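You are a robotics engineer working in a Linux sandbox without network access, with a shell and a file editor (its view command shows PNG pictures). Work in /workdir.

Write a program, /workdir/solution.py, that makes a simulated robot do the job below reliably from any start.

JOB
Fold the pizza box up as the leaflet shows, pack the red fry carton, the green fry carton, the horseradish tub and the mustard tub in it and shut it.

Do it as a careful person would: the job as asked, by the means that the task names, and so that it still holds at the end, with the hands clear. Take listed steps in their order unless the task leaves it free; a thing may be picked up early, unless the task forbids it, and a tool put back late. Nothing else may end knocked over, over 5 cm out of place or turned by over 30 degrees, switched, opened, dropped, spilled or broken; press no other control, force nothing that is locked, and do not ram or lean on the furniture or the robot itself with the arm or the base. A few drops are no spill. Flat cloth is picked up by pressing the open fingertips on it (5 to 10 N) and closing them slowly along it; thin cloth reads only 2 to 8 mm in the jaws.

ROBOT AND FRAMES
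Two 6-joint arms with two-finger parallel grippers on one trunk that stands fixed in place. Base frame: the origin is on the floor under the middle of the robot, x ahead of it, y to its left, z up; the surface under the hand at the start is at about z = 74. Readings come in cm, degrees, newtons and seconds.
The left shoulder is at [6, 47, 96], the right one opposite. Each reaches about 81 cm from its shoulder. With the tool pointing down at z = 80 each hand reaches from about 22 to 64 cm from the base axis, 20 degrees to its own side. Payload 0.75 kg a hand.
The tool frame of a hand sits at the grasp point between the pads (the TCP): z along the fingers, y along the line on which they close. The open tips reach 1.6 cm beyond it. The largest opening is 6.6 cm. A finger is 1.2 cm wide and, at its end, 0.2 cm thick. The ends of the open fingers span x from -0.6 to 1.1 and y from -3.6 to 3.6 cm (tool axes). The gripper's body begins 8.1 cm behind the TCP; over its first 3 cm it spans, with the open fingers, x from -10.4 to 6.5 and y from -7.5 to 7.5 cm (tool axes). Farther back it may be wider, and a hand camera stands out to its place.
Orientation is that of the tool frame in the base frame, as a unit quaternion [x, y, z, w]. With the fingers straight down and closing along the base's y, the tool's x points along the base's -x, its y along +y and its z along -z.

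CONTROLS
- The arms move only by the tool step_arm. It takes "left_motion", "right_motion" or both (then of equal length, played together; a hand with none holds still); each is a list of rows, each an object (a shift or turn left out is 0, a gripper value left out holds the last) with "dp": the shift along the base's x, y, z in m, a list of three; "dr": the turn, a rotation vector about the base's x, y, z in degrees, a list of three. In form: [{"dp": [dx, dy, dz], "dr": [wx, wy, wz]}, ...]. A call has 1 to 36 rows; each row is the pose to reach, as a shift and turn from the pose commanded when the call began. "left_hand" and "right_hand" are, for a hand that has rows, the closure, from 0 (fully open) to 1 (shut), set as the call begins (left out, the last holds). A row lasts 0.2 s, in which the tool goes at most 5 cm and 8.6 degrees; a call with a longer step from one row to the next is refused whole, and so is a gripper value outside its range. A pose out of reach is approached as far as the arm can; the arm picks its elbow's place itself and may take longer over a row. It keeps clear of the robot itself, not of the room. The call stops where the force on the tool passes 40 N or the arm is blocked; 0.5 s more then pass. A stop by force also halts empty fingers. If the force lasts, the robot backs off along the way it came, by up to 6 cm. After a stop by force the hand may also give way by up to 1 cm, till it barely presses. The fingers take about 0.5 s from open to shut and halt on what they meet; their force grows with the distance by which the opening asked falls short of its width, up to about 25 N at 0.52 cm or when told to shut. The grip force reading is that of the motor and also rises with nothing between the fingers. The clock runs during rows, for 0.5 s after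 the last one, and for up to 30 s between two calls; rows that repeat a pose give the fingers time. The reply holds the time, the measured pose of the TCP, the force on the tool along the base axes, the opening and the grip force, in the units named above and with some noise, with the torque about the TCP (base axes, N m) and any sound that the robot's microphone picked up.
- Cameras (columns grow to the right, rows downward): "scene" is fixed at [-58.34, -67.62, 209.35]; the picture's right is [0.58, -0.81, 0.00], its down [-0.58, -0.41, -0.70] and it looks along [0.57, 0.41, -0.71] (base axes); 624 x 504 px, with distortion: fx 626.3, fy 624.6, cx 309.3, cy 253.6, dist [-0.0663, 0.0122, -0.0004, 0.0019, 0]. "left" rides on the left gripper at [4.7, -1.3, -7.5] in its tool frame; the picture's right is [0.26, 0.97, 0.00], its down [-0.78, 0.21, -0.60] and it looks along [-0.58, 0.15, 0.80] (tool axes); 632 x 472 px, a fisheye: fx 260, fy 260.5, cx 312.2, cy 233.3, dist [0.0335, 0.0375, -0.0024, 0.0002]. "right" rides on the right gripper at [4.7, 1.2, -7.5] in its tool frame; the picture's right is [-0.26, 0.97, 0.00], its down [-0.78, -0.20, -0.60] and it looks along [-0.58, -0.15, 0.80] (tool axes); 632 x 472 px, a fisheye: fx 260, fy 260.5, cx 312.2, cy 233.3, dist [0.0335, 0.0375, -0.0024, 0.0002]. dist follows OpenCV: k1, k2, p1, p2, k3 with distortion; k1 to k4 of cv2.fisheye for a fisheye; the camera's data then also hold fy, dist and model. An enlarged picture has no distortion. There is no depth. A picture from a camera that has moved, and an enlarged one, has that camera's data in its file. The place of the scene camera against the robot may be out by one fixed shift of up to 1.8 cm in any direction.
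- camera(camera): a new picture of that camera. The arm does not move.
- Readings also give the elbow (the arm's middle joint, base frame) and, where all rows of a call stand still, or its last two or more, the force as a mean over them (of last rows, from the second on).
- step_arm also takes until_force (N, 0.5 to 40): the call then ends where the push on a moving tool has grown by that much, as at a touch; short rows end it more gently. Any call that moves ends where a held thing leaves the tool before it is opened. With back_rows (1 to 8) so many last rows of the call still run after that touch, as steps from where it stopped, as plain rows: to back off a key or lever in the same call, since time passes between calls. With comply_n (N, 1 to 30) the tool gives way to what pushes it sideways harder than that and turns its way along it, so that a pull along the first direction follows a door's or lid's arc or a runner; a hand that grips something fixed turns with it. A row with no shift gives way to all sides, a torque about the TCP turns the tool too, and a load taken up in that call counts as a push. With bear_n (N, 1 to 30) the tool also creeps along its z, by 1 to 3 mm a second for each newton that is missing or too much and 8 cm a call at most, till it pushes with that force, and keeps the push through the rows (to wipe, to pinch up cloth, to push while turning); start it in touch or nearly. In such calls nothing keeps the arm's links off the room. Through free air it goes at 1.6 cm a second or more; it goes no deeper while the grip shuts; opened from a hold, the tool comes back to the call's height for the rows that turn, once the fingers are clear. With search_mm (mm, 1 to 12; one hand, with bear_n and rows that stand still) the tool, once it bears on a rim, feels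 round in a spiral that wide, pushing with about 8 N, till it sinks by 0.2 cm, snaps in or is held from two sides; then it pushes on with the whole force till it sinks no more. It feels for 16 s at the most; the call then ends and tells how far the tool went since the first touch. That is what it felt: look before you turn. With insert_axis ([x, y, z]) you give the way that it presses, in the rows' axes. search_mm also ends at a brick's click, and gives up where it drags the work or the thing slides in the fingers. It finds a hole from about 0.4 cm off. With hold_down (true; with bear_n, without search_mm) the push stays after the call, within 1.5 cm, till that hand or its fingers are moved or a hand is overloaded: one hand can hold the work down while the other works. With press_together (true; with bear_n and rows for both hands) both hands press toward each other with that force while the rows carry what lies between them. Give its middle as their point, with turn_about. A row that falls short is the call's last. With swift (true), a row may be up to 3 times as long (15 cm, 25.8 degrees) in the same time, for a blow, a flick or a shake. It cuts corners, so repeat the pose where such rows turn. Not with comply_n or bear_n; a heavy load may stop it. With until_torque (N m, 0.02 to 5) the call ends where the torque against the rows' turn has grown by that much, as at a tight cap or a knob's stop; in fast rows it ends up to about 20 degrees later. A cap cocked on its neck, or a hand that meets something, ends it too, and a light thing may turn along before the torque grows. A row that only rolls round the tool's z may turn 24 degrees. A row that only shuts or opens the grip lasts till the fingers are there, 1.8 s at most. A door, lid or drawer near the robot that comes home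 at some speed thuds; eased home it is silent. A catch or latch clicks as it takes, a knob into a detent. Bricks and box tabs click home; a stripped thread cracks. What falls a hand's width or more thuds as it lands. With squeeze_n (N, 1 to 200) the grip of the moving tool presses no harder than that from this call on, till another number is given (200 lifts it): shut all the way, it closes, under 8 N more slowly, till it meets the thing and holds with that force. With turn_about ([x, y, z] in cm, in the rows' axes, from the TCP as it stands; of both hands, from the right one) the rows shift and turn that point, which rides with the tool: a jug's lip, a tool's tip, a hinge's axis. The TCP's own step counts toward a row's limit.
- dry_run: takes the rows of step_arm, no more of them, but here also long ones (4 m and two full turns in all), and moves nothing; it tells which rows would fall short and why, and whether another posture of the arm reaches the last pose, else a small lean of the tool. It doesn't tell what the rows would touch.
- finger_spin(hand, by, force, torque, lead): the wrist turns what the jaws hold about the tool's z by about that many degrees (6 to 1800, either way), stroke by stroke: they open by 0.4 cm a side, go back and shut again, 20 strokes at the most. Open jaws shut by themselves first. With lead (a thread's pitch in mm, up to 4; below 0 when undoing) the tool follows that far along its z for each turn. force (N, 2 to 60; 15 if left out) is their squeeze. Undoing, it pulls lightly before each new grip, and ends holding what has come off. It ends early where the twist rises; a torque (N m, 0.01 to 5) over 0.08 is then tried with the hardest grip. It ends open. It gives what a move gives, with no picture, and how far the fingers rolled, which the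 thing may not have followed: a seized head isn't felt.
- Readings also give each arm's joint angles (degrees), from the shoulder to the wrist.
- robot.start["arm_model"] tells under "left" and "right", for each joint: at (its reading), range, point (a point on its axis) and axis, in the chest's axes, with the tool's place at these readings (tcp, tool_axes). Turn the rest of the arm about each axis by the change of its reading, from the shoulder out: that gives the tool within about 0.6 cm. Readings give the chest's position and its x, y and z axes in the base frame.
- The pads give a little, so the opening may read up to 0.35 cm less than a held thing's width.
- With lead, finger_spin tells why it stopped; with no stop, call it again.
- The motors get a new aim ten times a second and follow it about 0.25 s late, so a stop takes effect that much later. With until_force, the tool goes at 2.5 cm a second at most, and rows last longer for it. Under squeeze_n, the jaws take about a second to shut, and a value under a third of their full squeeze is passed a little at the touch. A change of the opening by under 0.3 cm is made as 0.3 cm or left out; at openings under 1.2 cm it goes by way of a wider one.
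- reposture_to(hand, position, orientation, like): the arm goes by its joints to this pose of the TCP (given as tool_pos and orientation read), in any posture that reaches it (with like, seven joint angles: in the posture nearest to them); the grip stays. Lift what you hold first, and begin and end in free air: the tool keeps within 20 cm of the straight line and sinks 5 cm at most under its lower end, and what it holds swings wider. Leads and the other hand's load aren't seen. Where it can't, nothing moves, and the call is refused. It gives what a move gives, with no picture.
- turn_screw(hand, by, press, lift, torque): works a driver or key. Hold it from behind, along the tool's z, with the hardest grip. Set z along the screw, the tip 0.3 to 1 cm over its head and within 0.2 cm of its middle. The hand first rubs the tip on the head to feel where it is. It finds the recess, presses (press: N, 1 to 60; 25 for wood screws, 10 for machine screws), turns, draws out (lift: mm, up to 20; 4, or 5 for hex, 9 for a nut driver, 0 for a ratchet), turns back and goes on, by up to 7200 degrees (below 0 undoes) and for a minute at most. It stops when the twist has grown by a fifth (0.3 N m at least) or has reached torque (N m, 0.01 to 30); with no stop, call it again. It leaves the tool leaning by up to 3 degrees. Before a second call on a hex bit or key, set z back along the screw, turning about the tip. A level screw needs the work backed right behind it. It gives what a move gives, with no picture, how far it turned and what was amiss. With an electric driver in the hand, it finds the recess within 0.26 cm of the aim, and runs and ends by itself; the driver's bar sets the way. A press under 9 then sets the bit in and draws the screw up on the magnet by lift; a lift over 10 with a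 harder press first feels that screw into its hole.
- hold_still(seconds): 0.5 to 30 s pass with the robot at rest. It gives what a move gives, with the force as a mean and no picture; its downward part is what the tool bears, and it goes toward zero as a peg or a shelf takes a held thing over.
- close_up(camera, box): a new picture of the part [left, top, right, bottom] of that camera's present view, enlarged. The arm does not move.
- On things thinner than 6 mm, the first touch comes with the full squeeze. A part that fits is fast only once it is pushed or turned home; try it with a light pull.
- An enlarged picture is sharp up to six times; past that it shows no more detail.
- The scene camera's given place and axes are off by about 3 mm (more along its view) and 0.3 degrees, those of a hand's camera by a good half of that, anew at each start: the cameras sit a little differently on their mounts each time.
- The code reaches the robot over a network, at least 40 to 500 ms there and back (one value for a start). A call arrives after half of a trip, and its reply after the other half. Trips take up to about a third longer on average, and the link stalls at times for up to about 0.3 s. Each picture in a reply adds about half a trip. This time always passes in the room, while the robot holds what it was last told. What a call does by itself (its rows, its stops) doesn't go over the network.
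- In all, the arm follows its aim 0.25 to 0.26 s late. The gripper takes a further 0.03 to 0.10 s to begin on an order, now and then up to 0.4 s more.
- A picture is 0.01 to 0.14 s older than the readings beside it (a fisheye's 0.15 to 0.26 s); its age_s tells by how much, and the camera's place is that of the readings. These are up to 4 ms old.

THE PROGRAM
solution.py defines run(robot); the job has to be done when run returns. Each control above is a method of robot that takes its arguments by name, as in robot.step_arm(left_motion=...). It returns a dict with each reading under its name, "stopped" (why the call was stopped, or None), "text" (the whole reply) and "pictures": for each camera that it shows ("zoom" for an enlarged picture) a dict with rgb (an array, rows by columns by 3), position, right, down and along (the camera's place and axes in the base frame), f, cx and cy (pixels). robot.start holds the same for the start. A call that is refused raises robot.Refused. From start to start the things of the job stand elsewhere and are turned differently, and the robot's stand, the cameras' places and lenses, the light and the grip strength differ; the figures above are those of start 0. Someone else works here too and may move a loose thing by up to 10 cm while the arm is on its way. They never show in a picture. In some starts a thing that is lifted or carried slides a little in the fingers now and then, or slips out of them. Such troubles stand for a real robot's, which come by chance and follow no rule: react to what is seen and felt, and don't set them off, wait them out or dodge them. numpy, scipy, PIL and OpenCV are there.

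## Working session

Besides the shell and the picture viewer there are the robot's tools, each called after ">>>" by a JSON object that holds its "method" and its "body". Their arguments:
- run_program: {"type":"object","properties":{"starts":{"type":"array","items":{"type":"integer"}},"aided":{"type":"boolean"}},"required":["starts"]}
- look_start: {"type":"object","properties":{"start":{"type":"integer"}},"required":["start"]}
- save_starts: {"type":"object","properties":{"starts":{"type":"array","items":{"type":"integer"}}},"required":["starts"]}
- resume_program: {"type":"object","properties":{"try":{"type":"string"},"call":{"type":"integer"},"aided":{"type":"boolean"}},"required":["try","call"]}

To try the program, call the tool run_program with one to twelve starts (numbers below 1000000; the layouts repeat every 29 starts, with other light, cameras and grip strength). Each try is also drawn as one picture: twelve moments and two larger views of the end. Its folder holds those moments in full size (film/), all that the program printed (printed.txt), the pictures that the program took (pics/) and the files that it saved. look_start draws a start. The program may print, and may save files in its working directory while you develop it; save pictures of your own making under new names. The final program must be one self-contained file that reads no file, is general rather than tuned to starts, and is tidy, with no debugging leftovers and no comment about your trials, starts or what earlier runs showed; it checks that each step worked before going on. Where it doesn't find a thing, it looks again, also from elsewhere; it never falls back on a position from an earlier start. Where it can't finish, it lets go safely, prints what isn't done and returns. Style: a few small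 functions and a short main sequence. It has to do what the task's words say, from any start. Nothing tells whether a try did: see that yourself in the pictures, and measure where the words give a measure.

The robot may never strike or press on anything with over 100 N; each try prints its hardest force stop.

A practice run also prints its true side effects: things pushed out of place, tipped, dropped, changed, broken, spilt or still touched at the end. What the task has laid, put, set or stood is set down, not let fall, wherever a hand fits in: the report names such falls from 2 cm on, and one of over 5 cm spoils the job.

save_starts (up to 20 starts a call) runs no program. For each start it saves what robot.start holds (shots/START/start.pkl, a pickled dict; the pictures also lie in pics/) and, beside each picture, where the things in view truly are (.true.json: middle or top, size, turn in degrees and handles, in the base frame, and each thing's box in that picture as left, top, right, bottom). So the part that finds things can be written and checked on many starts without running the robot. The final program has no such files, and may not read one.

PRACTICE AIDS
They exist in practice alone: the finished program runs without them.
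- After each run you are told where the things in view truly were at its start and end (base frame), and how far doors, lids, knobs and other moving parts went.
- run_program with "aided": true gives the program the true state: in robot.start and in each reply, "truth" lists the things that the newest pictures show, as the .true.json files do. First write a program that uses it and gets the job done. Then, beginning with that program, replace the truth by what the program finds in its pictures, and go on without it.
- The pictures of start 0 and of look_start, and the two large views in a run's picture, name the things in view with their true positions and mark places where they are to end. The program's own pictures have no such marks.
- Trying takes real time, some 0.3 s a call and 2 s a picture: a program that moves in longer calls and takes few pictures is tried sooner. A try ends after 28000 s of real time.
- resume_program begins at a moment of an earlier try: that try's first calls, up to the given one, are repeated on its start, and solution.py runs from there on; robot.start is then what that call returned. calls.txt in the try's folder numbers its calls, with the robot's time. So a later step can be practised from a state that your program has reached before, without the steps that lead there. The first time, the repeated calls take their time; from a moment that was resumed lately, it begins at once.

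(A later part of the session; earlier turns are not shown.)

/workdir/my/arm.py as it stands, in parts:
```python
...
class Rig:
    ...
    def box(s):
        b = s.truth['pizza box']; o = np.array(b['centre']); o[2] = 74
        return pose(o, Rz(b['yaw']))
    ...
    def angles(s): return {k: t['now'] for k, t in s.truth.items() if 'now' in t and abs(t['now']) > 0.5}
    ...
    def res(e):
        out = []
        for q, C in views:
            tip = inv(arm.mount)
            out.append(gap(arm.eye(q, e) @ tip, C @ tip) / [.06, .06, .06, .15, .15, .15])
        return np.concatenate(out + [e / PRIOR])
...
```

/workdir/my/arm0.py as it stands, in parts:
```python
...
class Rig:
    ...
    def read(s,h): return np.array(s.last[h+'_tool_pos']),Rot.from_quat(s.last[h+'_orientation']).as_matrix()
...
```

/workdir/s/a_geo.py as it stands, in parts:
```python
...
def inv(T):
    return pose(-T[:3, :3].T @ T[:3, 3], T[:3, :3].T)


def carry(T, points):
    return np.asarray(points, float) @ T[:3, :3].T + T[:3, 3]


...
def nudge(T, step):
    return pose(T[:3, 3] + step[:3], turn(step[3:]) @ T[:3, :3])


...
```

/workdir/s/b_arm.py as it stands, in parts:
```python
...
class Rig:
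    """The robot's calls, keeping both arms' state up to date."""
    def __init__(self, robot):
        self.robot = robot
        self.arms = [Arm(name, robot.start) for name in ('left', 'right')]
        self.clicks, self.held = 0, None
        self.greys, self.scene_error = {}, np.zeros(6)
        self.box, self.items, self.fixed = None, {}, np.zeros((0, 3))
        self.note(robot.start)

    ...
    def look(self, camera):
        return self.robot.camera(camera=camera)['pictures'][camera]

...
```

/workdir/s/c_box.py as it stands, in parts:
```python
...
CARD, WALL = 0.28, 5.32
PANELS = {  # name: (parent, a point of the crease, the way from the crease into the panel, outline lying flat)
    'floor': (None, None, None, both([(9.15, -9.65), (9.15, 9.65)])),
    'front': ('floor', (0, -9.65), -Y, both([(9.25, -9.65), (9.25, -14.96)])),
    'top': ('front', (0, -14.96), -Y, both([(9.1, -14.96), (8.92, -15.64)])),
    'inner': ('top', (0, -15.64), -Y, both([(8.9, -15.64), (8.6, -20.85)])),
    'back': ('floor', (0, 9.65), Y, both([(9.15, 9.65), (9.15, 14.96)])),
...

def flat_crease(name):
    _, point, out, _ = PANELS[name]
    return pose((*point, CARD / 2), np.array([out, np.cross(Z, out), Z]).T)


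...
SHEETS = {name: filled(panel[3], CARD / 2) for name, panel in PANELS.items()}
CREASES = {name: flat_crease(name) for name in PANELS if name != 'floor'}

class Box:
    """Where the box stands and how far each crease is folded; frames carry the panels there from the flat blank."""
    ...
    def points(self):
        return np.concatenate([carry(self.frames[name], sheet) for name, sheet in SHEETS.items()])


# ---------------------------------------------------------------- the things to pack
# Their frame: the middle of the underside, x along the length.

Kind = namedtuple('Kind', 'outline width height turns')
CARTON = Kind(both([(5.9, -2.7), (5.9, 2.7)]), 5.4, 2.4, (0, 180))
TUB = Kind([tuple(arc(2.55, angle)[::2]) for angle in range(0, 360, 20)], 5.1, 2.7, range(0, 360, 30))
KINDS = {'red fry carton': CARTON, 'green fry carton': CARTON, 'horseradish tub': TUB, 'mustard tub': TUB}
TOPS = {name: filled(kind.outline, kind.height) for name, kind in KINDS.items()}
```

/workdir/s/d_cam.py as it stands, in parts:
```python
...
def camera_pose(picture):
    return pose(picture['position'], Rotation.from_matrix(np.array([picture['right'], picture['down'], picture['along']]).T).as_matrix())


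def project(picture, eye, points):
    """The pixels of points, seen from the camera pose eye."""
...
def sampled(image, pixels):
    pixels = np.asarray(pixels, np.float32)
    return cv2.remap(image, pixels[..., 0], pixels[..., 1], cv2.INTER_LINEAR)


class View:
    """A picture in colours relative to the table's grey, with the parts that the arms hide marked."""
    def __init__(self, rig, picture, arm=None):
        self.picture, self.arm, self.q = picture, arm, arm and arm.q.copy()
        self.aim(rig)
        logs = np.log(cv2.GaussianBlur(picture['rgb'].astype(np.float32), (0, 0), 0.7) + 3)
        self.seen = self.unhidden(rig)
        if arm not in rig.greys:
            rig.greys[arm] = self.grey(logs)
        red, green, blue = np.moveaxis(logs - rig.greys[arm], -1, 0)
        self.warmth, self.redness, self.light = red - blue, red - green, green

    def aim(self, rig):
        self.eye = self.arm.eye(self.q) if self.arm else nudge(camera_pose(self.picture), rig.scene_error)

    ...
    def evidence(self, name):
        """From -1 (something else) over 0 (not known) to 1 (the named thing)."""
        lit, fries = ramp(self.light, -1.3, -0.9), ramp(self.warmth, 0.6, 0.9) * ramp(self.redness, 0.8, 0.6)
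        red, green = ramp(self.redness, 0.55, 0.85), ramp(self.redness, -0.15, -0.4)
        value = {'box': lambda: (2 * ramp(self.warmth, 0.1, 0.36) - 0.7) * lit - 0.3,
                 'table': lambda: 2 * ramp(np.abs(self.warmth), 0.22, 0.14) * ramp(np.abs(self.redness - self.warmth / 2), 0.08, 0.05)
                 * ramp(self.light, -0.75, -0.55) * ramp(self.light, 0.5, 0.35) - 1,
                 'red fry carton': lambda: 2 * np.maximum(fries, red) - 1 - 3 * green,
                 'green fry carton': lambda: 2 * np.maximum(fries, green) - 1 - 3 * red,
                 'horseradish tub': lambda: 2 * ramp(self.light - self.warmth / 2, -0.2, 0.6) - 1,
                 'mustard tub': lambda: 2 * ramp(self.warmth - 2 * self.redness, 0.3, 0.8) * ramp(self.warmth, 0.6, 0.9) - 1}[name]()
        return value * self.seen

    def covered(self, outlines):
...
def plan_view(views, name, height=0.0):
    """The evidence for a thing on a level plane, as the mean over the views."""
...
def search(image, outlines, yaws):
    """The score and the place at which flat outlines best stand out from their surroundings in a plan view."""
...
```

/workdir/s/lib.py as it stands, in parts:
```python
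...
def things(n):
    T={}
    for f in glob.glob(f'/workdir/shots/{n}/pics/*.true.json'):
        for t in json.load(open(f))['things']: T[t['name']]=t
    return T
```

```bash
cd /workdir/s; cat g_pack.py h_main.py; echo ------; cat dev.py; echo -----; cat fake.py off.py lib.py mk.sh res.sh last.sh t.py
```

```text
# ---------------------------------------------------------------- moving the things

def reach(arm, T):
    return np.linalg.norm((T[:3, 3] - arm.shoulder)[:2])


def nearer(rig, T):
    return min(rig.arms, key=lambda arm: reach(arm, T))


def gripping(T, spin, lean, flip):
    return T @ leaning(0.45 * Z, spin, lean, flip)


def transfer(rig, name, goal):
    """Carries a thing to the frame goal and sets it down; tells whether it arrived in the fingers."""
    kind, arm, things = KINDS[name], nearer(rig, rig.items[name]), around(rig, name)

    def ends(spin, end, lean, flip):
        return gripping(rig.items[name], spin, lean, flip), gripping(goal, end, lean, flip)

    def poses(*option, height=8):
        A, B = ends(*option)
        return [A, shifted(A, height * Z), shifted(B, height * Z), B]

    def cost(spin, end, lean, flip):
        tips = carry(ends(spin, end, lean, flip)[0], [(0.3, 3.8, 1), (0.3, -3.8, 1)])
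        return lean / 15 + 2 * max(0, 2 - cdist(tips, things).min())

    def free_way(height):
        A, B = poses(*option, height=height)[1:3]
        load = carry(inv(ends(*option)[0]) @ rig.items[name], TOPS[name] * (1, 1, 0))
        way = [nudge(A, gap(A, B) * share) for share in np.linspace(0, 1, 15)]
        return min(min(cdist(carry(T, load), things).min() - 0.7, room(rig, arm, q, things)) if q is not None else -9
                   for T, q in ((T, arm.solve(T)) for T in way))

    _, option = choose(rig, [arm], list(product(kind.turns, (0, 180), (0, 10, 20, 30), SIGNS)), poses, things, cost)
    height = max((3, 5, 7.5, 10, 13, 16), key=lambda height: min(1, free_way(height)) - height / 100)
    say('transfer', name, option, height, free_way(height))
    approach(rig, arm, lambda: shifted(ends(*option)[0], 5 * Z), OPEN, lambda: locate(rig, name, arm))
    start, up, over, end = poses(*option, height=height)
    rig.move(arm, [shifted(start, 2.5 * Z), start], speed=1.2, rest=1)
    rig.move(arm, [start], grip=0, squeeze_n=10, rest=6)
    tell(rig, 'gripped', arm.width)
    if abs(arm.width - kind.width + 0.2) < 0.5:
        rig.move(arm, [shifted(start, Z), up, over], speed=2, spin=5, rest=1)
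        tell(rig, 'over', arm.width)
    arrived = abs(arm.width - kind.width + 0.2) < 0.5
    if arrived:
        rig.settle(arm, over)
        rig.move(arm, [shifted(end, 1.5 * Z), (end, -Z)], speed=1.2, rest=2)
        rig.items[name] = goal
    T = arm.tool(arm.goal)
    rig.move(arm, [T, T, T, T, shifted(T, 7 * Z)], grip=kind.width + 0.8, squeeze_n=200, speed=1.5)
    locate(rig, name, arm)
    tell(rig, 'set down', arrived)
    return arrived


def work_area(rig, places):
    """Points on the table that the blank, the hands at its ends and the open lid will take up."""
    stations = [rig.box.floor] + [standing(*place) for place in places]
    flat = np.r_[Box((0, 0, 0)).points()[::3] - TABLE * Z, filled(both([(3, -26), (3, -20)]))]
    swept = [carry(nudge(stations[0], gap(*stations[:2]) * share), flat) for share in np.linspace(0, 1, 5)]
    lid_work = carry(stations[2], np.r_[flat[flat[:, 1] > -10], filled(both([(4, 36), (4, 42)]))])
    return np.concatenate([*swept, lid_work, carry(stations[3], filled(both([(12.5, -13), (12.5, 34)]), step=2))])[:, :2]


def make_room(rig, name, area):
    """Brings a thing out of the work area and within easy reach, if it is not."""
    def good(T, margin):
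        if not 27 < reach(arm, T) < (59 if KINDS[name] is TUB else 57 + 4 * abs(T[:3, 0] @ unit(T[:3, 3] - arm.shoulder))) - margin:
            return False
        return taken.query(carry(T, TOPS[name])[:, :2])[0].min() > 1 + margin

    for _ in range(4):
        T = rig.items[name]
        arm, taken = nearer(rig, T), cKDTree(area)
        if good(T, 0):
            return
        far = reach(arm, T) > 59
        taken = cKDTree(np.r_[area, clutter(rig, name)[:, :2], [(rig.edge + 1, y) for y in range(-70, 70)]])
        spots = [pose(T[:3, 3] + (x, y, 0), turn(Z * yaw) @ T[:3, :3]) for x, y, yaw in sorted(
            product(range(-30, 31, 2), range(-30, 31, 2), (0,) if far or KINDS[name] is TUB else range(-90, 90, 15)),
            key=lambda step: np.hypot(*step[:2]) + abs(step[2]) / 30)]
        goal = next((spot for spot in spots if good(spot, 1.2)), None)
        say('room', name, T[:2, 3], goal is not None and goal[:2, 3])
        if goal is None:
            return
        if far:
            slide(rig, [arm], lambda: rig.items[name], goal, [KINDS[name].height * Z], 2.5, 3, lambda: locate(rig, name, arm))
            rig.items[name] = goal
            locate(rig, name, arm)
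        else:
            transfer(rig, name, goal)


def shove(rig, name, to):
    """Pushes a carton along the box's floor till its middle is at y = to."""
    start = carry(inv(rig.box.floor), rig.items[name][:3, 3])

    def at(lean, flip, y, height=1.0):
        return rig.box.floor @ leaning(np.array([start[0], y - 3.3, height]), 270, lean, flip)

    arm = nearer(rig, rig.box.floor @ pose(-20 * Y))
    if arm is not nearer(rig, rig.box.floor @ pose(20 * Y)):
        park(rig, rig.other(arm))
    _, option = choose(rig, [arm], list(product((10, 15, 5, 20), SIGNS)), lambda *o: [at(*o, start[1] - 1, 7), at(*o, start[1] - 1), at(*o, to)],
                       around(rig), lambda lean, flip: abs(lean - 10) / 10)
    say('shove', option)
    approach(rig, arm, lambda: at(*option, start[1] - 1, 5), OPEN)
    rig.move(arm, [at(*option, start[1] - 1), at(*option, to)], speed=0.8, rest=2)
    rig.move(arm, [at(*option, to - 0.7), at(*option, to - 0.7, 7)], speed=1.5)
    rig.items[name] = shifted(rig.items[name], along_axes(rig.box.floor, Y * (to - start[1])))
    observe(rig, eyes=[arm])
    locate(rig, name, arm)
    tell(rig, 'shoved')


BERTHS = {  # name: (x, y, yaw) where it is set down in the box, and the y at which it is to end
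    'red fry carton': (0, 3.5, 0, 6.3), 'green fry carton': (0, -0.9, 0, 0.9),
    'horseradish tub': (-3.7, -4.9, 90, -4.9), 'mustard tub': (3.7, -4.9, 90, -4.9)}


def pack(rig, name):
    """Sets a thing in the box and pushes it home."""
    x, y, yaw, home = BERTHS[name]

    def off():
        return carry(inv(rig.box.floor), rig.items[name][:3, 3]) - (x, home, CARD)

    if np.abs(off()[:2]).max() > 4 or off()[2] > 1 or KINDS[name] is TUB:
        park(rig, rig.other(nearer(rig, rig.items[name])))
        transfer(rig, name, rig.box.floor @ pose((x, y, CARD), turn(Z * yaw)))
    if KINDS[name] is CARTON and np.abs(off()[:2]).max() < 4 and off()[1] < -0.5:
        shove(rig, name, home)
    return np.all(np.abs(off()) < (1.5, 0.8, 0.8))


# ---------------------------------------------------------------- the job

def ensure(rig, step, *arguments):
    """Does a step until it is seen to have worked."""
    for _ in range(3):
        steady(rig)
        done = step(rig, *arguments)
        tell(rig, 'DONE' if done else 'NOT DONE', step.__name__, arguments[-1])
        if done:
            return
    raise Failed(f'{arguments[-1]} did not come right')


def stations(rig):
    """Where the box is to stand for folding its front, for folding its lid, and for packing."""
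    way = -np.sign(rig.box.floor[1, 1])
    x, yaw = max(38, rig.edge + 9), 90 + 90 * way
    return [(x, 13 * way, yaw), (x, 13 * way, yaw), (x, 1 + 2 * way, yaw)]


def prepare(rig):
    places = stations(rig)
    area = work_area(rig, places)
    for name in sorted(KINDS, key=lambda name: -reach(nearer(rig, rig.items[name]), rig.items[name])):
        make_room(rig, name, area)
    return places


def fold_base(rig, arm, place):
    drag(rig, arm, place)
    park(rig, arm)
    for s in (-arm.sign, arm.sign):
        ensure(rig, raise_side, arm, ('side', s))
    for s in (-arm.sign, arm.sign):
        ensure(rig, fold_ear, arm, ('front ear', s))
    ensure(rig, raise_front, arm, 'front')
    ensure(rig, roll_front, arm, 'inner')


def fold_lid(rig, arm, place):
    helper = rig.other(arm)
    drag(rig, helper, place)
    park(rig, arm)
    hold(rig, helper, (0, -1, 0.4), -Y, 15)
    for s in (arm.sign, -arm.sign):
        ensure(rig, push_ear, arm, ('back ear', s))
    ensure(rig, raise_lid, arm, 'back')
    hold(rig, helper, (0, 5, 0.4), -0.3 * Y, 20)
    for s in (arm.sign, -arm.sign):
        ensure(rig, fold_wing, arm, ('wing', s))
    hold(rig, helper, (0, -1, 0.4), -Y, 15)
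    ensure(rig, fold_flap, arm, 'flap')


def fill(rig, arm, place):
    drag(rig, arm, place)
    for name in KINDS:
        ensure(rig, pack, name)


------
import pickle, os, time
np.set_printoptions(precision=2,suppress=True,linewidth=200)
NAMES={'front':'front wall','top':'wall top','inner':'inner wall','back':'back wall','lid':'lid','flap':'lid flap'}
for _s,_w in ((1,'right'),(-1,'left')):
    NAMES['side',_s]=_w+' side'; NAMES['wing',_s]=_w+' lid wing'; NAMES['front ear',_s]=_w+' front ear'; NAMES['back ear',_s]=_w+' back ear'
SHORT={k:(k if isinstance(k,str) else {'side':'S','wing':'W','front ear':'FE','back ear':'BE'}[k[0]]+'+-'[k[1]<0]) for k in NAMES}
def say(*a):
    with open('res.txt','a') as f: print(*a,file=f)
class Spy:
    def __init__(s,robot,truth=None):
        s.r=robot; s.start=robot.start; s.Refused=robot.Refused; s.truth=truth or {}; s.n=0; s.see(robot.start)
    def see(s,r):
        for t in r.get('truth',[]): s.truth[t['name'].replace('pizza box ','')]=t
        if 'clock' in r: s.clock=r['clock']; s.last=r
        if r.get('stopped'): say('STOP',r['stopped'][:110])
        for l in r.get('text','').split('\n'):
            if any(w in l for w in ('sound','click','thud','heard','short','crack')): say('TEXT',l[:200])
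        return r
    def __getattr__(s,k):
        def f(**kw):
            s.n+=1; return s.see(getattr(s.r,k)(**kw))
        return f
def truebox(rig):
    t=rig.robot.truth; b=t['pizza box']
    return Box((*b['centre'][:2],b['yaw']),{k:t[v]['now'] for k,v in NAMES.items() if v in t})
_was={}
def tell(rig,tag,*more):
    b=rig.robot.truth['pizza box']; a=truebox(rig).angles
    say(f"[{rig.robot.n} {rig.robot.clock:.0f}s]",tag,*more,'|',*b['centre'],b['yaw'],b['tilt'] or '',*[f"{SHORT[k]}={v:.0f}" for k,v in a.items() if abs(v-_was.get(k,0))>1.5]); _was.update({k:v for k,v in a.items() if abs(v-_was.get(k,0))>1.5})
def tip(arm,H,off=0): return carry(inv(H),carry(arm.tool(),(0.27,off,1.6)))
def key(robot):
    return '%.0f_%.0f'%tuple(10*np.array(robot.start['pictures']['scene']['position'][:2]))
def save(rig,name,extra=None):
    pickle.dump([[dict(a.__dict__) for a in rig.arms],rig.robot.truth,extra],open(f'/workdir/s/st/{name}_{rig.key}.pkl','wb')); say('saved',name,rig.key,'at call',rig.robot.n)
def load(robot,name,k):
    S=pickle.load(open(f'/workdir/s/st/{name}_{k}.pkl','rb')); rig=Rig.__new__(Rig); rig.robot=Spy(robot,S[1]); rig.key=k; rig.clicks=0
    rig.arms=[Arm.__new__(Arm),Arm.__new__(Arm)]
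    for a,d in zip(rig.arms,S[0]): a.__dict__.update(d)
    rig.extra=S[2]
    if 'left_tool_pos' in robot.start: rig.note(robot.start)
    return rig
def begin(robot):
    rig=Rig(Spy(robot)); rig.key='%.0f_%.0f'%tuple(rig.robot.truth['pizza box']['centre'][:2]); return rig
def snap(rig,c=(0,0,3),r=17):
    if not hasattr(rig,'scene'): rig.scene=rig.look('scene')
    P=carry(truebox(rig).frame(),c); uv=project(rig.scene,camera_pose(rig.scene),P); s=rig.scene['f']*r/np.linalg.norm(P-rig.scene['position'])
    return rig.robot.close_up(camera='scene',box=[int(max(0,uv[0]-s*1.24)),int(max(0,uv[1]-s)),int(min(623,uv[0]+s*1.24)),int(min(503,uv[1]+s))])['pictures']['zoom']
def clutter(rig):
    P=[np.zeros((0,3))]
    for k,t in rig.robot.truth.items():
        if 'carton' in k or 'tub' in k:
            w,l,h=t['size']; P.append(carry(pose(t['centre'],turn(Z*t['yaw'])),[(x,y,h/2) for x in np.linspace(-w/2,w/2,4) for y in np.linspace(-l/2,l/2,7)]))
    return np.concatenate(P)
_old={}
exec(open('/workdir/my/cam.py').read()+open('/workdir/my/flat.py').read(),_old)
PRIOR = np.array([1, 1, 1, 3, 3, 4, .7, .7, .5, .15, .15, .15, .17, .17, .17])
def dev_calib(rig):
    B=truebox(rig).frame(); views={a:[] for a in rig.arms}
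    def rep(a,pic=None):
        pic=rig.look(a.name) if pic is None else pic
        C=inv(B)@a.eye(); R,t,n,rms=_old['fit'](pic,C[:3,:3],C[:3,3],reach=(30,20,12,7,4,3))
        if n<50: print('bad view',n); return
        views[a].append((a.q.copy(),B@pose(t,R))); m=inv(a.mount)
        res=lambda e: np.concatenate([gap(a.eye(q,e)@m,C@m)/[.06,.06,.06,.15,.15,.15] for q,C in views[a]]+[e/PRIOR])
        a.error=least_squares(res,a.error,loss='soft_l1',f_scale=2).x
    for a in rig.arms: rep(a,rig.robot.start['pictures'][a.name])
    x=min(B[0,3]-6,38); DOWN=np.diag([-1.,1,-1]); L,R=rig.arms; y=carry(B,(0,8,0))[1]
    for (pl,rl),(pr,rr) in zip([((x,y+19,86),(0,0,-60)),((x+2,y+19,84),(-30,0,0)),((x+6,y+17,85),(0,0,-130))],[((x,y-15,86),(0,0,70)),((x,y-11,84),(30,0,0)),((x+3,y-15,85),(0,0,130))]):
        rig.play({L:L.plan([pose(pl,turn(rl)@DOWN)]),R:R.plan([pose(pr,turn(rr)@DOWN)])},rest=1)
        for a in rig.arms: rep(a)
    for a in rig.arms: a.learn(); say(a.name,a.error)
def observe(rig,*a,**k):
    if getattr(rig,'fresh',0):
        for c,r in (((0,22,0),12),): snap(rig,carry(inv(truebox(rig).frame())@truebox(rig).frame('lid'),c),r)
        rig.note(rig.robot.hold_still(seconds=0.5))
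    return truebox(rig)
_note=Rig.note
def _logged(rig,reply):
    _note(rig,reply)
    if isinstance(rig.robot,Spy):
        with open('log.txt','a') as f: print(rig.robot.n,reply.get('clock'),*[f"{a.name[0]} {a.tool()[:3,3]} e{gap(a.tool(a.goal),a.tool()).round(1)} F{a.force.round()} w{a.width} |" for a in rig.arms],reply.get('stopped') or '',file=f)
    return reply
Rig.note=_logged
def check(ok):
    if not ok: raise Failed('check')
def pick(robot,name):
    import glob
    q=np.array(robot.start['left_joint angles'])[JOINTS]
    fs=glob.glob(f'/workdir/s/st/{name}_*.pkl')
    f=min(fs,key=lambda f:np.abs(pickle.load(open(f,'rb'))[0][0]['q']-q).max())
    return load(robot,name,os.path.basename(f)[len(name)+1:-4])
def run(robot):
    try: main(robot)
    except Exception as e:
        import traceback; say('ERROR',repr(e)[:200],[(x.name,x.lineno) for x in traceback.extract_tb(e.__traceback__)][1:])
def guess(rig,**k):
    for n,v in k.items(): rig.robot.truth[NAMES[n]]['now']=v
-----
"""Offline stand-in: perfect arm, box that does what is expected."""
import pickle,json,glob,sys
exec(open('/workdir/solution.py').read())
class Fake:
    class Refused(Exception): pass
    def __init__(s,n):
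        s.start=pickle.load(open(f'/workdir/shots/{n}/start.pkl','rb')); T={}
        for f in glob.glob(f'/workdir/shots/{n}/pics/*.true.json'):
            for t in json.load(open(f))['things']: T[t['name']]=t
        s.start['truth']=list(T.values()); s.clock=0; s.rig=None
    def reply(s):
        r={'stopped':None,'text':'click','clock':s.clock}
        for a in s.rig.arms:
            q=np.zeros(7); q[JOINTS]=a.goal; r[a.name+'_joint angles']=q; r[a.name+'_wrist_force']=[0,0,0]; r[a.name+'_finger_gap']=a.width
        return r
    def step_arm(s,**k):
        for a in s.rig.arms:
            if a.name+'_hand' in k: a.width=5.9 if k.get('squeeze_n')==11 else OPEN*(1-k[a.name+'_hand'])
            rows=k.get(a.name+'_motion'); P,R=np.zeros(3),np.eye(3)
            for r in rows or []:
                d=np.linalg.norm(np.array(r['dp'])-P)*100; w=np.degrees(np.linalg.norm(Rotation.from_matrix(turn(r['dr'])@R.T).as_rotvec()))
                if d>5 or w>8.6: print('ROW TOO LONG',d,w)
                P,R=np.array(r['dp']),turn(r['dr'])
            if rows: n=len(rows)
        s.clock+=0.2*n+0.8; return s.reply()
    def hold_still(s,seconds): s.clock+=seconds; return s.reply()
_drag=drag
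def drag(rig,arms,goal):
    _drag(rig,arms,goal); b=rig.robot.truth['pizza box']; b['centre']=[*goal[:2],74.1]; b['yaw']=goal[2]
def pry(*a): pass
_begin=begin
def begin(robot):
    rig=_begin(robot); robot.rig=rig; return rig
def dev_calib(rig): pass
def snap(*a,**k): pass
def save(*a,**k): pass
def tell(*a): pass
def check(ok): pass
say=lambda *a: a[0]!='TEXT' and print(*a)
Rig.note=_note
for n in sys.argv[1:]:
    t=time.time(); f=Fake(n)
    try: main(f); print(n,'ok',round(f.clock),'cpu',round(time.time()-t,1))
    except Failed as e:
        import traceback; print(n,'FAILED',e,[(x.name,x.lineno) for x in traceback.extract_tb(e.__traceback__)][2:],[a.goal.round() for a in f.rig.arms])
"""offline run of solution.main from a saved state"""
import sys
src=open('/workdir/s/fake.py').read(); exec(src[:src.index('for n in sys.argv')])
def pick(robot,name):
    rig=load(robot,name,sys.argv[1]); robot.rig=rig; return rig
f=Fake(10); f.start={}
try: main(f); print('ok')
except Failed as e:
    import traceback; print('FAILED',e,[(x.name,x.lineno) for x in traceback.extract_tb(e.__traceback__)][1:])
import pickle,time,json,glob
for f in ('a_geo','b_arm','c_box','d_cam','e_move'): exec(open(f'/workdir/s/{f}.py').read())
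np.set_printoptions(precision=2,suppress=True,linewidth=200)
def start(n): return pickle.load(open(f'/workdir/shots/{n}/start.pkl','rb'))
def things(n):
    T={}
    for f in glob.glob(f'/workdir/shots/{n}/pics/*.true.json'):
        for t in json.load(open(f))['things']: T[t['name']]=t
    return T
#!/bin/bash
cd /workdir/s; cat a_geo.py b_arm.py c_box.py d_cam.py e_move.py f_fold.py g_pack.py h_main.py dev.py "$@" > ../solution.py; python3 -m pyflakes ../solution.py 2>/dev/null | head; python3 -m py_compile ../solution.py
#!/bin/bash
# res.sh run pattern-from
for d in /workdir/runs/$1_*; do echo "== $d"; sed -n "/${2:-.}/,\$p" $d/res.txt | cut -c1-${3:-170}; done
#!/bin/bash
cd /workdir; date; d=$(ls -d runs/* | tail -1); echo $d; cut -c1-${1:-200} $d/res.txt
exec(open('/workdir/s/lib.py').read())
class Rb:
    def __init__(s,n): s.start=start(n)
ims=[]
for n in list(range(32))+[37,58,66]:
    rig=Rig(Rb(n)); T=things(n); b=T['pizza box']; t=time.time()
    V=[View(rig,rig.robot.start['pictures']['scene'])]+[View(rig,rig.robot.start['pictures'][a.name],a) for a in rig.arms]
    E=plan_view(V,'box'); O=[np.array(p[3]) for p in PANELS.values()]
    r=sorted([search(E,O,range(k,k+180,6)) for k in (-90,90)])[::-1]
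    out=f"{n} {r[0][0]:.2f} {r[1][0]:.2f} {np.array(r[0][1])[:2]-b['centre'][:2]} {(r[0][1][2]-b['yaw']+180)%360-180:.0f}"
    for name,k in KINDS.items():
        sc,pl=search(plan_view(V[:1],name,k.height),[np.array(k.outline)],range(0,180,10) if k is CARTON else [0])
        out+=f" | {sc:.2f} {np.linalg.norm(np.array(pl[:2])-T[name]['centre'][:2]):4.1f}"
    print(out,round(time.time()-t,1))
    if n in (0,5,10,12,18,23):
        ims.append(np.hstack([cv2.resize(np.clip((v.evidence(k)+1)*127,0,255).astype(np.uint8),(316,240)) for k in ('box','table') for v in V]))
cv2.imwrite('/workdir/my/a.png',np.vstack(ims))
```

```bash
cd /workdir; cat my/flat.py my/cam.py my/mont.py; cat s/x1.py s/x2.py s/x3.py; ls runs | tail -8; ls runs/072_start10 runs/072_start10/pics | head -40; cat shots/10/pics/000_scene.true.json | head -c 2500
```

```text
import numpy as np, cv2
from scipy.spatial.transform import Rotation as Rot
from scipy.optimize import least_squares
from scipy.ndimage import map_coordinates
HALF = np.array([(0,-20.79),(3.25,-20.79),(3.45,-21.08),(6.5,-21.08),(6.7,-20.79),(8.6,-20.79),(8.92,-15.2),(9.25,-15.15),(9.25,-9.65),
  (9.5,-9.5),(9.5,-15.35),(13.3,-15.35),(14.28,-13.3),(14.28,-9.4),(14.47,-9.4),(14.47,9.4),(14.28,9.4),(14.28,13.3),(13.3,15.35),(9.5,15.35),(9.5,9.5),
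  (9.15,9.5),(9.15,15.05),(8.8,15.05),(8.87,15.42),(10.05,16.1),(11.25,17.15),(12.27,18.65),(13.22,20.55),(13.22,30.88),(8.8,32.62),(8.8,33.37),(8.24,33.37),(7.06,37.77),(0,37.77)])
SLOT = np.array([(3.2,-9.2),(6.85,-9.2),(6.85,-8.75),(3.2,-8.75),(3.2,-9.2)])
def samples(step=0.7, half=HALF):
    P,N,I=[],[],[]
    for s in (1,-1):
        for k,(a,b) in enumerate(zip(half[:-1],half[1:])):
            L=np.linalg.norm(b-a)
            if L<0.9 or k in (7,9,19,21): continue
            n=max(1,int(L/step)); d=(b-a)/L
            for u in (np.arange(n)+.5)/n:
                P.append([*((a+(b-a)*u)*[s,1]),0.28]); N.append([d[1]*s,-d[0],0]); I.append((k,u,s))
    return np.array(P),np.array(N),np.array(I)
def tan_score(rgb):
    f=cv2.GaussianBlur(rgb.astype(np.float32),(0,0),0.7)
    return f[...,0]-f[...,2]+0.25*f[...,1], f
def fit(pic, R, t, reach=(25,14,8,4,3), half=HALF, info=None):
    """R,t: camera pose in box frame"""
    P,N,I=samples(half=half)
    S,f=tan_score(pic['rgb']); H,W=S.shape
    lum=f.max(-1)
    for w in reach:
        uv=project(pic,P,(R,t)); n=project(pic,P+N*0.05,(R,t))-uv
        T=np.cross([0,0,1],N); tt=project(pic,P+T*0.05,(R,t))-uv; tt/=np.linalg.norm(tt,axis=1)[:,None]
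        n=n-tt*(n*tt).sum(1)[:,None]; n/=np.linalg.norm(n,axis=1)[:,None]
        o=np.arange(-w-2,w+2.01,0.5)
        L=uv[:,None]+n[:,None]*o[None,:,None]
        s=map_coordinates(S,[L[...,1],L[...,0]],order=1,mode='nearest')
        lu=map_coordinates(lum,[L[...,1],L[...,0]],order=1,mode='nearest')
        g=s[:,:-4]-s[:,4:]
        ref=np.percentile(S,97)
        far=np.minimum(np.arange(g.shape[1])+12,len(o)-1)
        g=g*(lu[:,far]>0.22*np.percentile(lum,90)) if w>4 else g
        k=g.argmax(1); k=np.clip(k,1,g.shape[1]-2); ar=np.arange(len(k))
        a,b,c=g[ar,k-1],g[ar,k],g[ar,k+1]
        off=o[2:-2][k]+0.5*np.clip(0.5*(a-c)/np.minimum(a-2*b+c,-1e-6),-1,1)
        out=uv+n*(off[:,None]+6)
        ok=(b>0.2*ref)&(uv[:,0]>3)&(uv[:,0]<W-4)&(uv[:,1]>3)&(uv[:,1]<H-4)&(map_coordinates(lum,[out[:,1],out[:,0]],order=1)>0.22*np.percentile(lum,90))
        tg=uv+n*off[:,None]
        def res(x): return ((project(pic,P[ok],(Rot.from_rotvec(x[:3]).as_matrix()@R,t+x[3:]))-tg[ok])*n[ok]).sum(1)
        if ok.sum()<10: return R,t,0,9
        x=least_squares(lambda x:np.r_[res(x),x[:3]*3,x[3:]*0.3],np.zeros(6),loss='cauchy',f_scale=max(0.4,w/6)).x
        r=res(x); R=Rot.from_rotvec(x[:3]).as_matrix()@R; t=t+x[3:]
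    good=np.abs(r)<1
    if info is not None: info.update(I=I[ok][good],tg=tg[ok][good],n=n[ok][good],r=r[good])
    return R,t,int(good.sum()),float(np.sqrt(np.mean(r[good]**2)))
def Rz(deg): return Rot.from_euler('z',deg,degrees=True).as_matrix()
import numpy as np, cv2
def project(pic, P, pose=None):
    """Pixels of the points P (base frame) in a picture."""
    R, t = pose if pose is not None else (np.array([pic['right'], pic['down'], pic['along']]).T, np.array(pic['position']))
    c = (np.asarray(P, float) - t) @ R
    x, y, z = c[..., 0], c[..., 1], c[..., 2]
    k = pic.get('dist')
    if pic.get('model') == 'fisheye':
        r = np.hypot(x, y) + 1e-9
        th = np.arctan2(r, z); t2 = th * th
        s = th * (1 + t2 * (k[0] + t2 * (k[1] + t2 * (k[2] + t2 * k[3])))) / r
        u, v = x * s, y * s
    else:
        z = np.maximum(z, 1e-3)
        u, v = x / z, y / z
        if k is not None:
            r2 = u * u + v * v
            s = 1 + r2 * (k[0] + r2 * (k[1] + r2 * k[4]))
            u, v = (u * s + 2 * k[2] * u * v + k[3] * (r2 + 2 * u * u), v * s + k[2] * (r2 + 2 * v * v) + 2 * k[3] * u * v)
    return np.stack([pic['cx'] + pic['f'] * u, pic['cy'] + pic.get('fy', pic['f']) * v], -1)
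import sys, glob
from PIL import Image, ImageDraw
def mont(fs,out,cols=3,scale=1.0):
    ims=[Image.open(f).convert('RGB') for f in fs]
    W=int(max(i.width for i in ims)*scale);H=int(max(i.height for i in ims)*scale)
    rows=(len(ims)+cols-1)//cols
    m=Image.new('RGB',(W*min(cols,len(ims)),H*rows))
    for j,(im,f) in enumerate(zip(ims,fs)):
        im=im.resize((int(im.width*scale),int(im.height*scale)),Image.LANCZOS)
        ImageDraw.Draw(im).text((3,3),f.split('/')[-1],fill=(255,255,0))
        m.paste(im,((j%cols)*W,(j//cols)*H))
    m.save(out)
if __name__=='__main__':
    cols=int(sys.argv[1]);scale=float(sys.argv[2])
    mont(sys.argv[3:],'/workdir/my/a.png',cols,scale)
def main(robot):
    rig=begin(robot); L,R=rig.arms
    dev_calib(rig); save(rig,'c')
    travel(rig,R,pose((32,-25,92),np.diag([-1.,1,-1])),around(rig,observe(rig)),exact=False)
    drag(rig,[L],(38,13,180)); travel(rig,L,pose((32,35,92),np.diag([-1.,1,-1])),around(rig,observe(rig)),exact=False)
    def held(x=None):
        if x is not None: rig.spot=x
        if x is not None or R.adrift or not R.push.any():
            if R.adrift or R.push.any(): lift_off(rig,R,2)
            hold(rig,R,observe(rig),[(rig.spot,5),(rig.spot,6)],Y); tell(rig,'held')
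    rig.steady=held
    for s in (1,-1): held(-2.2*s); raise_panel(rig,L,('side',s),WALL,(-3*s,-5*s,-7*s),150); check(truebox(rig).angles['side',s]>60)
    save(rig,'s')
    for s in (1,-1): held(); fold_ear(rig,L,('front ear',s))
    held(0); save(rig,'e')
    raise_front(rig,L)
    save(rig,'f')
    held(); roll_front(rig,L)
    save(rig,'r'); check(rig.clicks)
    lift_off(rig,R,8); travel(rig,R,pose((32,-25,92),np.diag([-1.,1,-1])),around(rig,observe(rig)),exact=False)
    drag(rig,[L],(37,6,175)); save(rig,'d')
    def held(x=None):
        if x is not None or L.adrift or not L.push.any():
            if x is None: lift_off(rig,L,2)
            hold(rig,L,observe(rig),[(0,-2),(0,-3)],-Y); tell(rig,'held')
    rig.steady=held; held(0)
    for s in (1,-1): held(); push_ear(rig,R,('back ear',s))
    save(rig,'b'); snap(rig)
    raise_lid(rig,R)
    save(rig,'l'); snap(rig,(0,10,8),25)
def observe(rig,*a,**k):
    if getattr(rig,'fresh',0):
        snap(rig,(0,0,6),17); rig.note(rig.robot.hold_still(seconds=0.5))
    return truebox(rig)
def main(robot):
    rig=pick(robot,'fb'); L,R=rig.arms; rig.fresh=0
    lift_off(rig,L,8); hold_front(rig,L,observe(rig)); tell(rig,'held'); rig.fresh=1
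    shut(rig,R)
    for k in range(3): rig.note(rig.robot.hold_still(seconds=10)); observe(rig); tell(rig,'end',truebox(rig).angles['lid'])
def main(robot):
    rig=begin(robot); L,R=rig.arms; rng=np.random.default_rng(int(abs(R.q[0]*100))); out=[]
    T0=pose(robot.start['right_tool_pos'],Rotation.from_quat(robot.start['right_orientation']).as_matrix())
    while len(out)<700:
        z=rng.normal(size=3); z[2]=-abs(z[2])*1.3
        T=hand(rng.uniform((17,-45,74),(42,12,102)),z,rng.normal(size=3)); q=R.solve(T,margin=4)
        if q is None: continue
        S=R.spheres(q)
        if (S[:,2]-S[:,3]).min()<73: continue
        path=[R.chain(R.q+(q-R.q)*k)[0] for k in np.linspace(0,1,9)[1:]]
        rows=[{'dp':(d[:3]/100).tolist(),'dr':d[3:].tolist()} for d in (gap(R.chain(R.q)[0],A) for A in path)]
        try: t=robot.dry_run(right_motion=rows)['text']
        except robot.Refused as e: t='REFUSED '+str(e)
        out.append((q,t))
    pickle.dump((R.q,out),open('probe.pkl','wb'))
065_start10
066_start10
067_start10
068_start10
069_start10
070_start10
071_start10
072_start10
runs/072_start10:
calls.txt
film
film.png
log.txt
pics
printed.txt
res.txt
solution.py

runs/072_start10/pics:
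300_scene.json
300_scene.png
301_zoom.json
301_zoom.png
307_zoom.json
307_zoom.png
310_zoom.json
310_zoom.png
314_zoom.json
314_zoom.png
320_zoom.json
320_zoom.png
323_zoom.json
323_zoom.png
326_zoom.json
326_zoom.png
329_zoom.json
329_zoom.png
332_zoom.json
332_zoom.png
335_zoom.json
335_zoom.png
339_zoom.json
339_zoom.png
342_zoom.json
342_zoom.png
345_zoom.json
345_zoom.png
{"time_s": 0.0, "things": [{"name": "pizza box", "centre": [39.8, 7.1, 74.1], "size": [18.3, 19.3, 0.3], "yaw": 174.0, "tilt": 0, "foot_top_z": [74.0, 74.3], "box": [259, 237, 323, 303]}, {"name": "red fry carton", "centre": [46.9, -33.6, 75.2], "size": [5.4, 11.8, 2.4], "yaw": -67.0, "tilt": 0, "foot_top_z": [74.0, 76.4], "box": [340, 357, 386, 401]}, {"name": "pizza box inside", "top": [39.8, 7.0, 74.3], "size": [15.6, 15.6], "yaw": 174.0}, {"name": "green fry carton", "centre": [64.3, -25.5, 75.2], "size": [5.4, 11.8, 2.4], "yaw": -145.0, "tilt": 0, "foot_top_z": [74.0, 76.4], "box": [387, 313, 434, 351]}, {"name": "horseradish tub", "centre": [37.9, 39.4, 75.3], "size": [5.1, 5.1, 2.7], "yaw": 161.0, "tilt": 0, "foot_top_z": [74.0, 76.7], "box": [236, 188, 247, 199]}, {"name": "mustard tub", "centre": [61.9, 28.0, 75.3], "size": [5.1, 5.1, 2.7], "yaw": 138.0, "tilt": 0, "foot_top_z": [74.0, 76.7], "box": [319, 187, 336, 203]}, {"name": "pizza box lid", "centre": [37.2, -16.9, 74.1], "moves": "turns", "axis": [-0.99, 0.11, 0.0], "pivot": [38.2, -7.7, 74.1], "now": 0.0, "shut_open": [90.0, 0.0], "box": [265, 305, 345, 377]}, {"name": "pizza box right lid wing", "centre": [26.4, -16.0, 74.1], "handles": [[24.7, -17.1, 74.1]], "moves": "turns", "axis": [0.11, 0.99, 0.0], "pivot": [28.5, -15.9, 74.1], "now": 0.0, "shut_open": [90.0, 0.0], "box": [254, 320, 280, 376]}, {"name": "pizza box back wall",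 "centre": [38.4, -5.1, 74.1], "moves": "turns", "axis": [-0.99, 0.11, 0.0], "pivot": [38.7, -2.5, 74.1], "now": -0.0, "shut_open": [90.0, 0.0], "box": [260, 289, 328, 319]}, {"name": "pizza box right back ear", "centre": [26.7, -3.8, 74.1], "handles": [[26.9, -6.1, 74.1]], "moves": "turns", "axis": [-0.99, 0.11, 0.0], "pivot": [27.0, -0.8, 74.1], "now": 0.0, "shut_open": [90.0, 0.0], "box": [249, 302, 263, 323]}, {"name": "pizza box right front ear", "centre": [29.4, 20.6, 74.1], "handles": [[30.1, 22.8, 74.1]], "moves": "turns", "axis": [0.99, -0.11, 0.0], "pivot": [29.0, 17.7, 74.1], "now": -0.0, "shut_open": [90.0, 0.0], "box": [227, 235, 245, 254]}, {"name": "pizza box lid flap", "centre": [35.9, -28.1, 74.1], "handles": [[35.8, -29.6, 74.1]], "moves": "turns", "axis": [-0.99, 0.11, 0.0], "pivot": [36.2, -25.9, 74.1], "now": 0.0, "shut_open": [90.0, 0.0], "box": [282, 363, 344, 391]}, {"name": "pizza box right side", "centre": [28.0, 8.4, 74.1], "moves": "turns", "axis": [0.11, 0.99, 0.0], "pivot": [30.7, 8.1, 74.1], "now": -0.0, "shut_open": [90.0, 0.0], "b
```

View /workdir/start0/pics/000_scene.png

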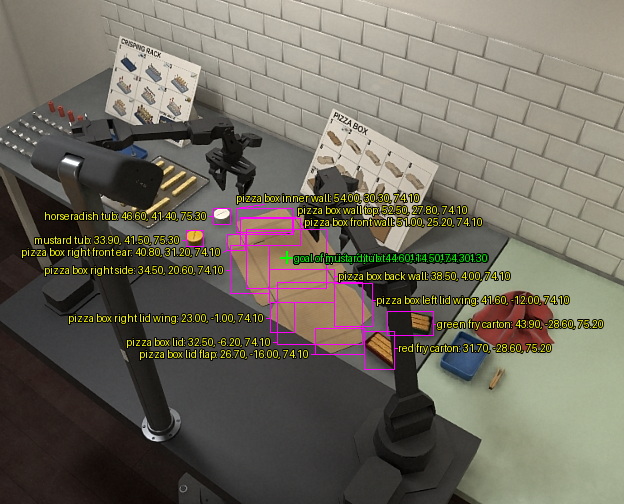

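```bash
cd /workdir/s; python3 - <<'E'
import re
s=open('c_box.py').read()
s=s.replace('''def flat_crease(name):''','''def sides(outline):
    """The corners of a convex outline, the way to the next corner and the outward direction between them."""
    corners = np.c_[outline, [CARD / 2] * len(outline)]
    ways = np.roll(corners, -1, 0) - corners
    outward = np.cross(ways, Z) / np.linalg.norm(ways, axis=1)[:, None]
    return corners, ways, outward * np.sign(outward[0] @ (corners[0] - corners.mean(0)))


def flat_crease(name):''')
s=s.replace('''CREASES = {name''','''SIDES = [sides(panel[3]) for panel in PANELS.values()]
RIM_PANEL, RIM_POINT, RIM_OUT = map(np.array, zip(*[
    (k, corner + share * way, out) for k, panel in enumerate(SIDES) for corner, way, out in zip(*panel)
    for share in np.linspace(0, 1, int(np.linalg.norm(way) / 0.7) + 1, endpoint=False)[1:]]))
CREASES = {name''')
s=s.replace('''        return np.concatenate([carry(self.frames[name], sheet) for name, sheet in SHEETS.items()])
''','''        return np.concatenate([carry(self.frames[name], sheet) for name, sheet in SHEETS.items()])

    def rim(self):
        """Points along the edges of all panels, with the outward direction and the panel's normal at each."""
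        frames = np.array(list(self.frames.values()))[RIM_PANEL, :3]
        turned = [np.einsum('nij,nj->ni', frames[..., :3], vectors) for vectors in (RIM_POINT, RIM_OUT)]
        return turned[0] + frames[..., 3], turned[1], frames[..., 2]

    def depth(self, origin, points):
        """Where the rays from origin through the points first meet the card, as shares of the way to them."""
        nearest = np.full(len(points), np.inf)
        for T, (corners, _, outward) in zip(self.frames.values(), SIDES):
            start, ways = carry(inv(T), origin), (points - origin) @ T[:3, :3]
            share = (CARD / 2 - start[2]) / (ways[:, 2] + 1e-12)
            inside = ((start + share[:, None] * ways) @ outward.T < (corners * outward).sum(1) + 0.12).all(1) & (share > 0)
            nearest[inside] = np.minimum(nearest, share)[inside]
        return nearest
''')
open('c_box.py','w').write(s)
E
cat > d_fit.py <<'E'
# ---------------------------------------------------------------- keeping track of the box

ARM_DOUBT = np.array([1, 1, 1, 3, 3, 4, .7, .7, .5, .15, .15, .15, .17, .17, .17])
SCENE_DOUBT = np.array([1, 1, 1, .3, .3, .3])


class Contour:
    """The box's outline as a view should show it, and the edges that the view does show within reach of it."""

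    def __init__(self, box, view, reach):
        points, outward, normals = box.rim()
        origin, ways = view.eye[:3, 3], np.cross(outward, normals)
        across = np.cross(ways, points - origin)
        across *= (np.sign((across * outward).sum(1)) / np.linalg.norm(across, axis=1))[:, None]
        face = np.sign((across * normals).sum(1))[:, None] * CARD / 2
        points = points + face * normals
        free = np.isinf(box.depth(origin, points + 0.3 * across)) & np.isinf(box.depth(origin, points + 0.7 * across))
        pixels = view.pixels(points)
        free &= sampled(view.seen, pixels[None])[0] > 0.9
        self.view, self.index, self.face, pixels = view, np.flatnonzero(free), face[free], pixels[free]
        along, out = (view.pixels(points[free] + 0.01 * way[free]) - pixels for way in (ways, across))
        normal = along[:, ::-1] * (1, -1) / np.linalg.norm(along, axis=1)[:, None]
        scale = 100 * (normal * out).sum(1)[:, None]
        self.gauge = normal / scale
        offsets = np.linspace(-1, 1, 61) * (reach + 0.25)
        lines = pixels[:, None] + (normal * scale)[:, None] * offsets[:, None]
        self.found, self.edges = np.zeros(0, bool), pixels
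        if len(pixels):
            values, rows = sampled(view.evidence('box'), lines), np.arange(len(pixels))
            half = max(2, int(0.25 / (offsets[1] - offsets[0])))
            steps = -cv2.filter2D(values, -1, np.sign(np.arange(-half, half + 1.0))[None] / half)
            best = (steps - 0.3 * np.abs(offsets) / reach)[:, half:-half].argmax(1) + half
            self.found, self.edges = steps[rows, best] > 1.15, lines[rows, best]

    def misses(self, rim):
        """How far each edge found lies from the outline."""
        pixels = self.view.pixels(rim[0][self.index] + self.face * rim[2][self.index])
        return ((pixels - self.edges) * self.gauge).sum(1)[self.found]


def fit(rig, views, reaches, place=(0, 0, 0), angles={}, arms=0.0, scene=0.0):
    """Lays the box's outline on its edges in the views by adjusting what is in doubt; gives each view's share that matches."""
    parts = [rig.box.place, list(rig.box.angles.values()), rig.arms[0].error, rig.arms[1].error, rig.scene_error]
    doubt = np.r_[place, [angles.get(name, 0) for name in CREASES], np.tile(arms * ARM_DOUBT, 2), scene * SCENE_DOUBT]
    for arm, first in zip(rig.arms, (19, 34)):
        doubt[first:first + 15] *= any(view.arm is arm for view in views)
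    change = np.zeros(np.count_nonzero(doubt))

    def adjust(change):
        values = np.concatenate(parts)
        values[doubt > 0] += change * doubt[doubt > 0]
        where, folds, rig.arms[0].error, rig.arms[1].error, rig.scene_error = np.split(values, [3, 19, 34, 49])
        rig.box = Box(where, zip(CREASES, folds))
        for view in views:
            view.aim(rig)
        return rig.box.rim()

    def residuals(change, scale):
        rim = adjust(change)
        misses = np.concatenate([contour.misses(rim) for contour in contours])
        return np.r_[np.sign(misses) * np.sqrt(np.log1p((misses / scale) ** 2)) / 2, change]

    rim = adjust(change)
    for reach in reaches:
        contours = [Contour(rig.box, view, reach) for view in views]
        change = least_squares(residuals, change, args=(reach / 4,), max_nfev=6).x
        rim = adjust(change)
    return np.array([(np.abs(contour.misses(rim)) < 0.2).sum() / (len(contour.index) + 10) for contour in contours])


def close_view(rig, points, margin):
    """An enlarged scene picture of the given points."""
    eye = nudge(camera_pose(rig.scene), rig.scene_error)
    pixels = project(rig.scene, eye, points)
    margin *= rig.scene['f'] / np.linalg.norm(points.mean(0) - eye[:3, 3])
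    size = np.array(rig.scene['rgb'].shape[1::-1])
    corners = np.r_[np.clip(pixels.min(0) - margin, 0, size - 60), np.clip(pixels.max(0) + margin, 60, size)]
    return View(rig, rig.robot.close_up(camera='scene', box=corners.astype(int).tolist())['pictures']['zoom'])


def hand_view(rig, arm):
    return View(rig, rig.look(arm.name), arm)


E
python3 - <<'E'
s=open('/workdir/s/d_cam.py').read()
s=s.replace("self.warmth, self.redness, self.light = red - blue, red - green, green\n","self.warmth, self.redness, self.light, self.known = red - blue, red - green, green, {}\n")
s=s.replace('''        """From -1 (something else) over 0 (not known) to 1 (the named thing)."""
''','''        """From -1 (something else) over 0 (not known) to 1 (the named thing)."""
        if name in self.known:
            return self.known[name]
''')
s=s.replace("        return value * self.seen\n","        return self.known.setdefault(name, value * self.seen)\n")
open('/workdir/s/d_cam.py','w').write(s)
s=open('/workdir/s/b_arm.py').read()
s=s.replace("self.greys, self.scene_error = {}, np.zeros(6)","self.greys, self.scene, self.scene_error = {}, robot.start['pictures']['scene'], np.zeros(6)")
open('/workdir/s/b_arm.py','w').write(s)
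E
sed -i "s/'d_cam','e_move'/'d_cam','d_fit','e_move'/" lib.py; sed -i 's/d_cam.py e_move.py/d_cam.py d_fit.py e_move.py/' mk.sh
cat > t.py <<'E'
exec(open('/workdir/s/lib.py').read())
class Rb:
    def __init__(s,n): s.start=start(n)
def draw(rig,v,reach=.4):
    im=v.picture['rgb'][...,::-1].copy(); c=Contour(rig.box,v,reach); rim=rig.box.rim()
    for p,f in zip(v.pixels(rim[0][c.index]+c.face*rim[2][c.index]),c.found): cv2.circle(im,tuple(p.astype(int).tolist()),2,(0,255,0) if f else (0,0,255),-1)
    return cv2.resize(im,(400,300))
ims=[]
for n in list(range(32))+[37,58,66]:
    rig=Rig(Rb(n)); T=things(n); b=T['pizza box']; t=time.time()
    V=[View(rig,rig.robot.start['pictures']['scene'])]+[View(rig,rig.robot.start['pictures'][a.name],a) for a in rig.arms]
    E=plan_view(V,'box'); O=[np.array(p[3]) for p in PANELS.values()]
    r=sorted([search(E,O,range(k,k+180,6)) for k in (-90,90)])[::-1]
    out=f"{n}"; res=[]
    for sc,pl in r:
        rig.box=Box(pl); rig.scene_error=np.zeros(6)
        for a in rig.arms: a.error=np.zeros(15)
        s=fit(rig,V,(4,3,2,1.2,.7,.4),(3,3,6),arms=1,scene=1)
        res.append((s.sum(),s,rig.box.place,[draw(rig,v) for v in V]))
    res.sort(key=lambda r:-r[0]); s,pl=res[0][1:3]
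    print(n,s,res[1][1],pl[:2]-b['centre'][:2],round((pl[2]-b['yaw']+180)%360-180,1),round(time.time()-t,1))
    if n in (0,7,9,13): ims.append(np.hstack(res[0][3]))
cv2.imwrite('/workdir/my/a.png',np.vstack(ims))
E
python3 t.py
```

```text
Traceback (most recent call last):
  File "/workdir/s/t.py", line 18, in <module>
    s=fit(rig,V,(4,3,2,1.2,.7,.4),(3,3,6),arms=1,scene=1)
  File "<string>", line 63, in fit
  File "<string>", line 55, in adjust
  File "<string>", line 54, in aim
  File "<string>", line 52, in nudge
  File "<string>", line 25, in turn
cv2.error: OpenCV(4.12.0) /io/opencv/modules/calib3d/src/calibration_base.cpp:131: error: (-2:Unspecified error) in function 'void cv::Rodrigues(cv::InputArray, cv::OutputArray, cv::OutputArray)'
> Input matrix must be 1x3 or 3x1 for a rotation vector, or 3x3 for a rotation matrix:
>     '((srcSz == Size(3, 1) || srcSz == Size(1, 3)) && srccn == 1) || (srcSz == Size(1, 1) && srccn == 3) || (srcSz == Size(3, 3) && srccn == 1)'
> where
>     'srcSz' is [1 x 1]
```

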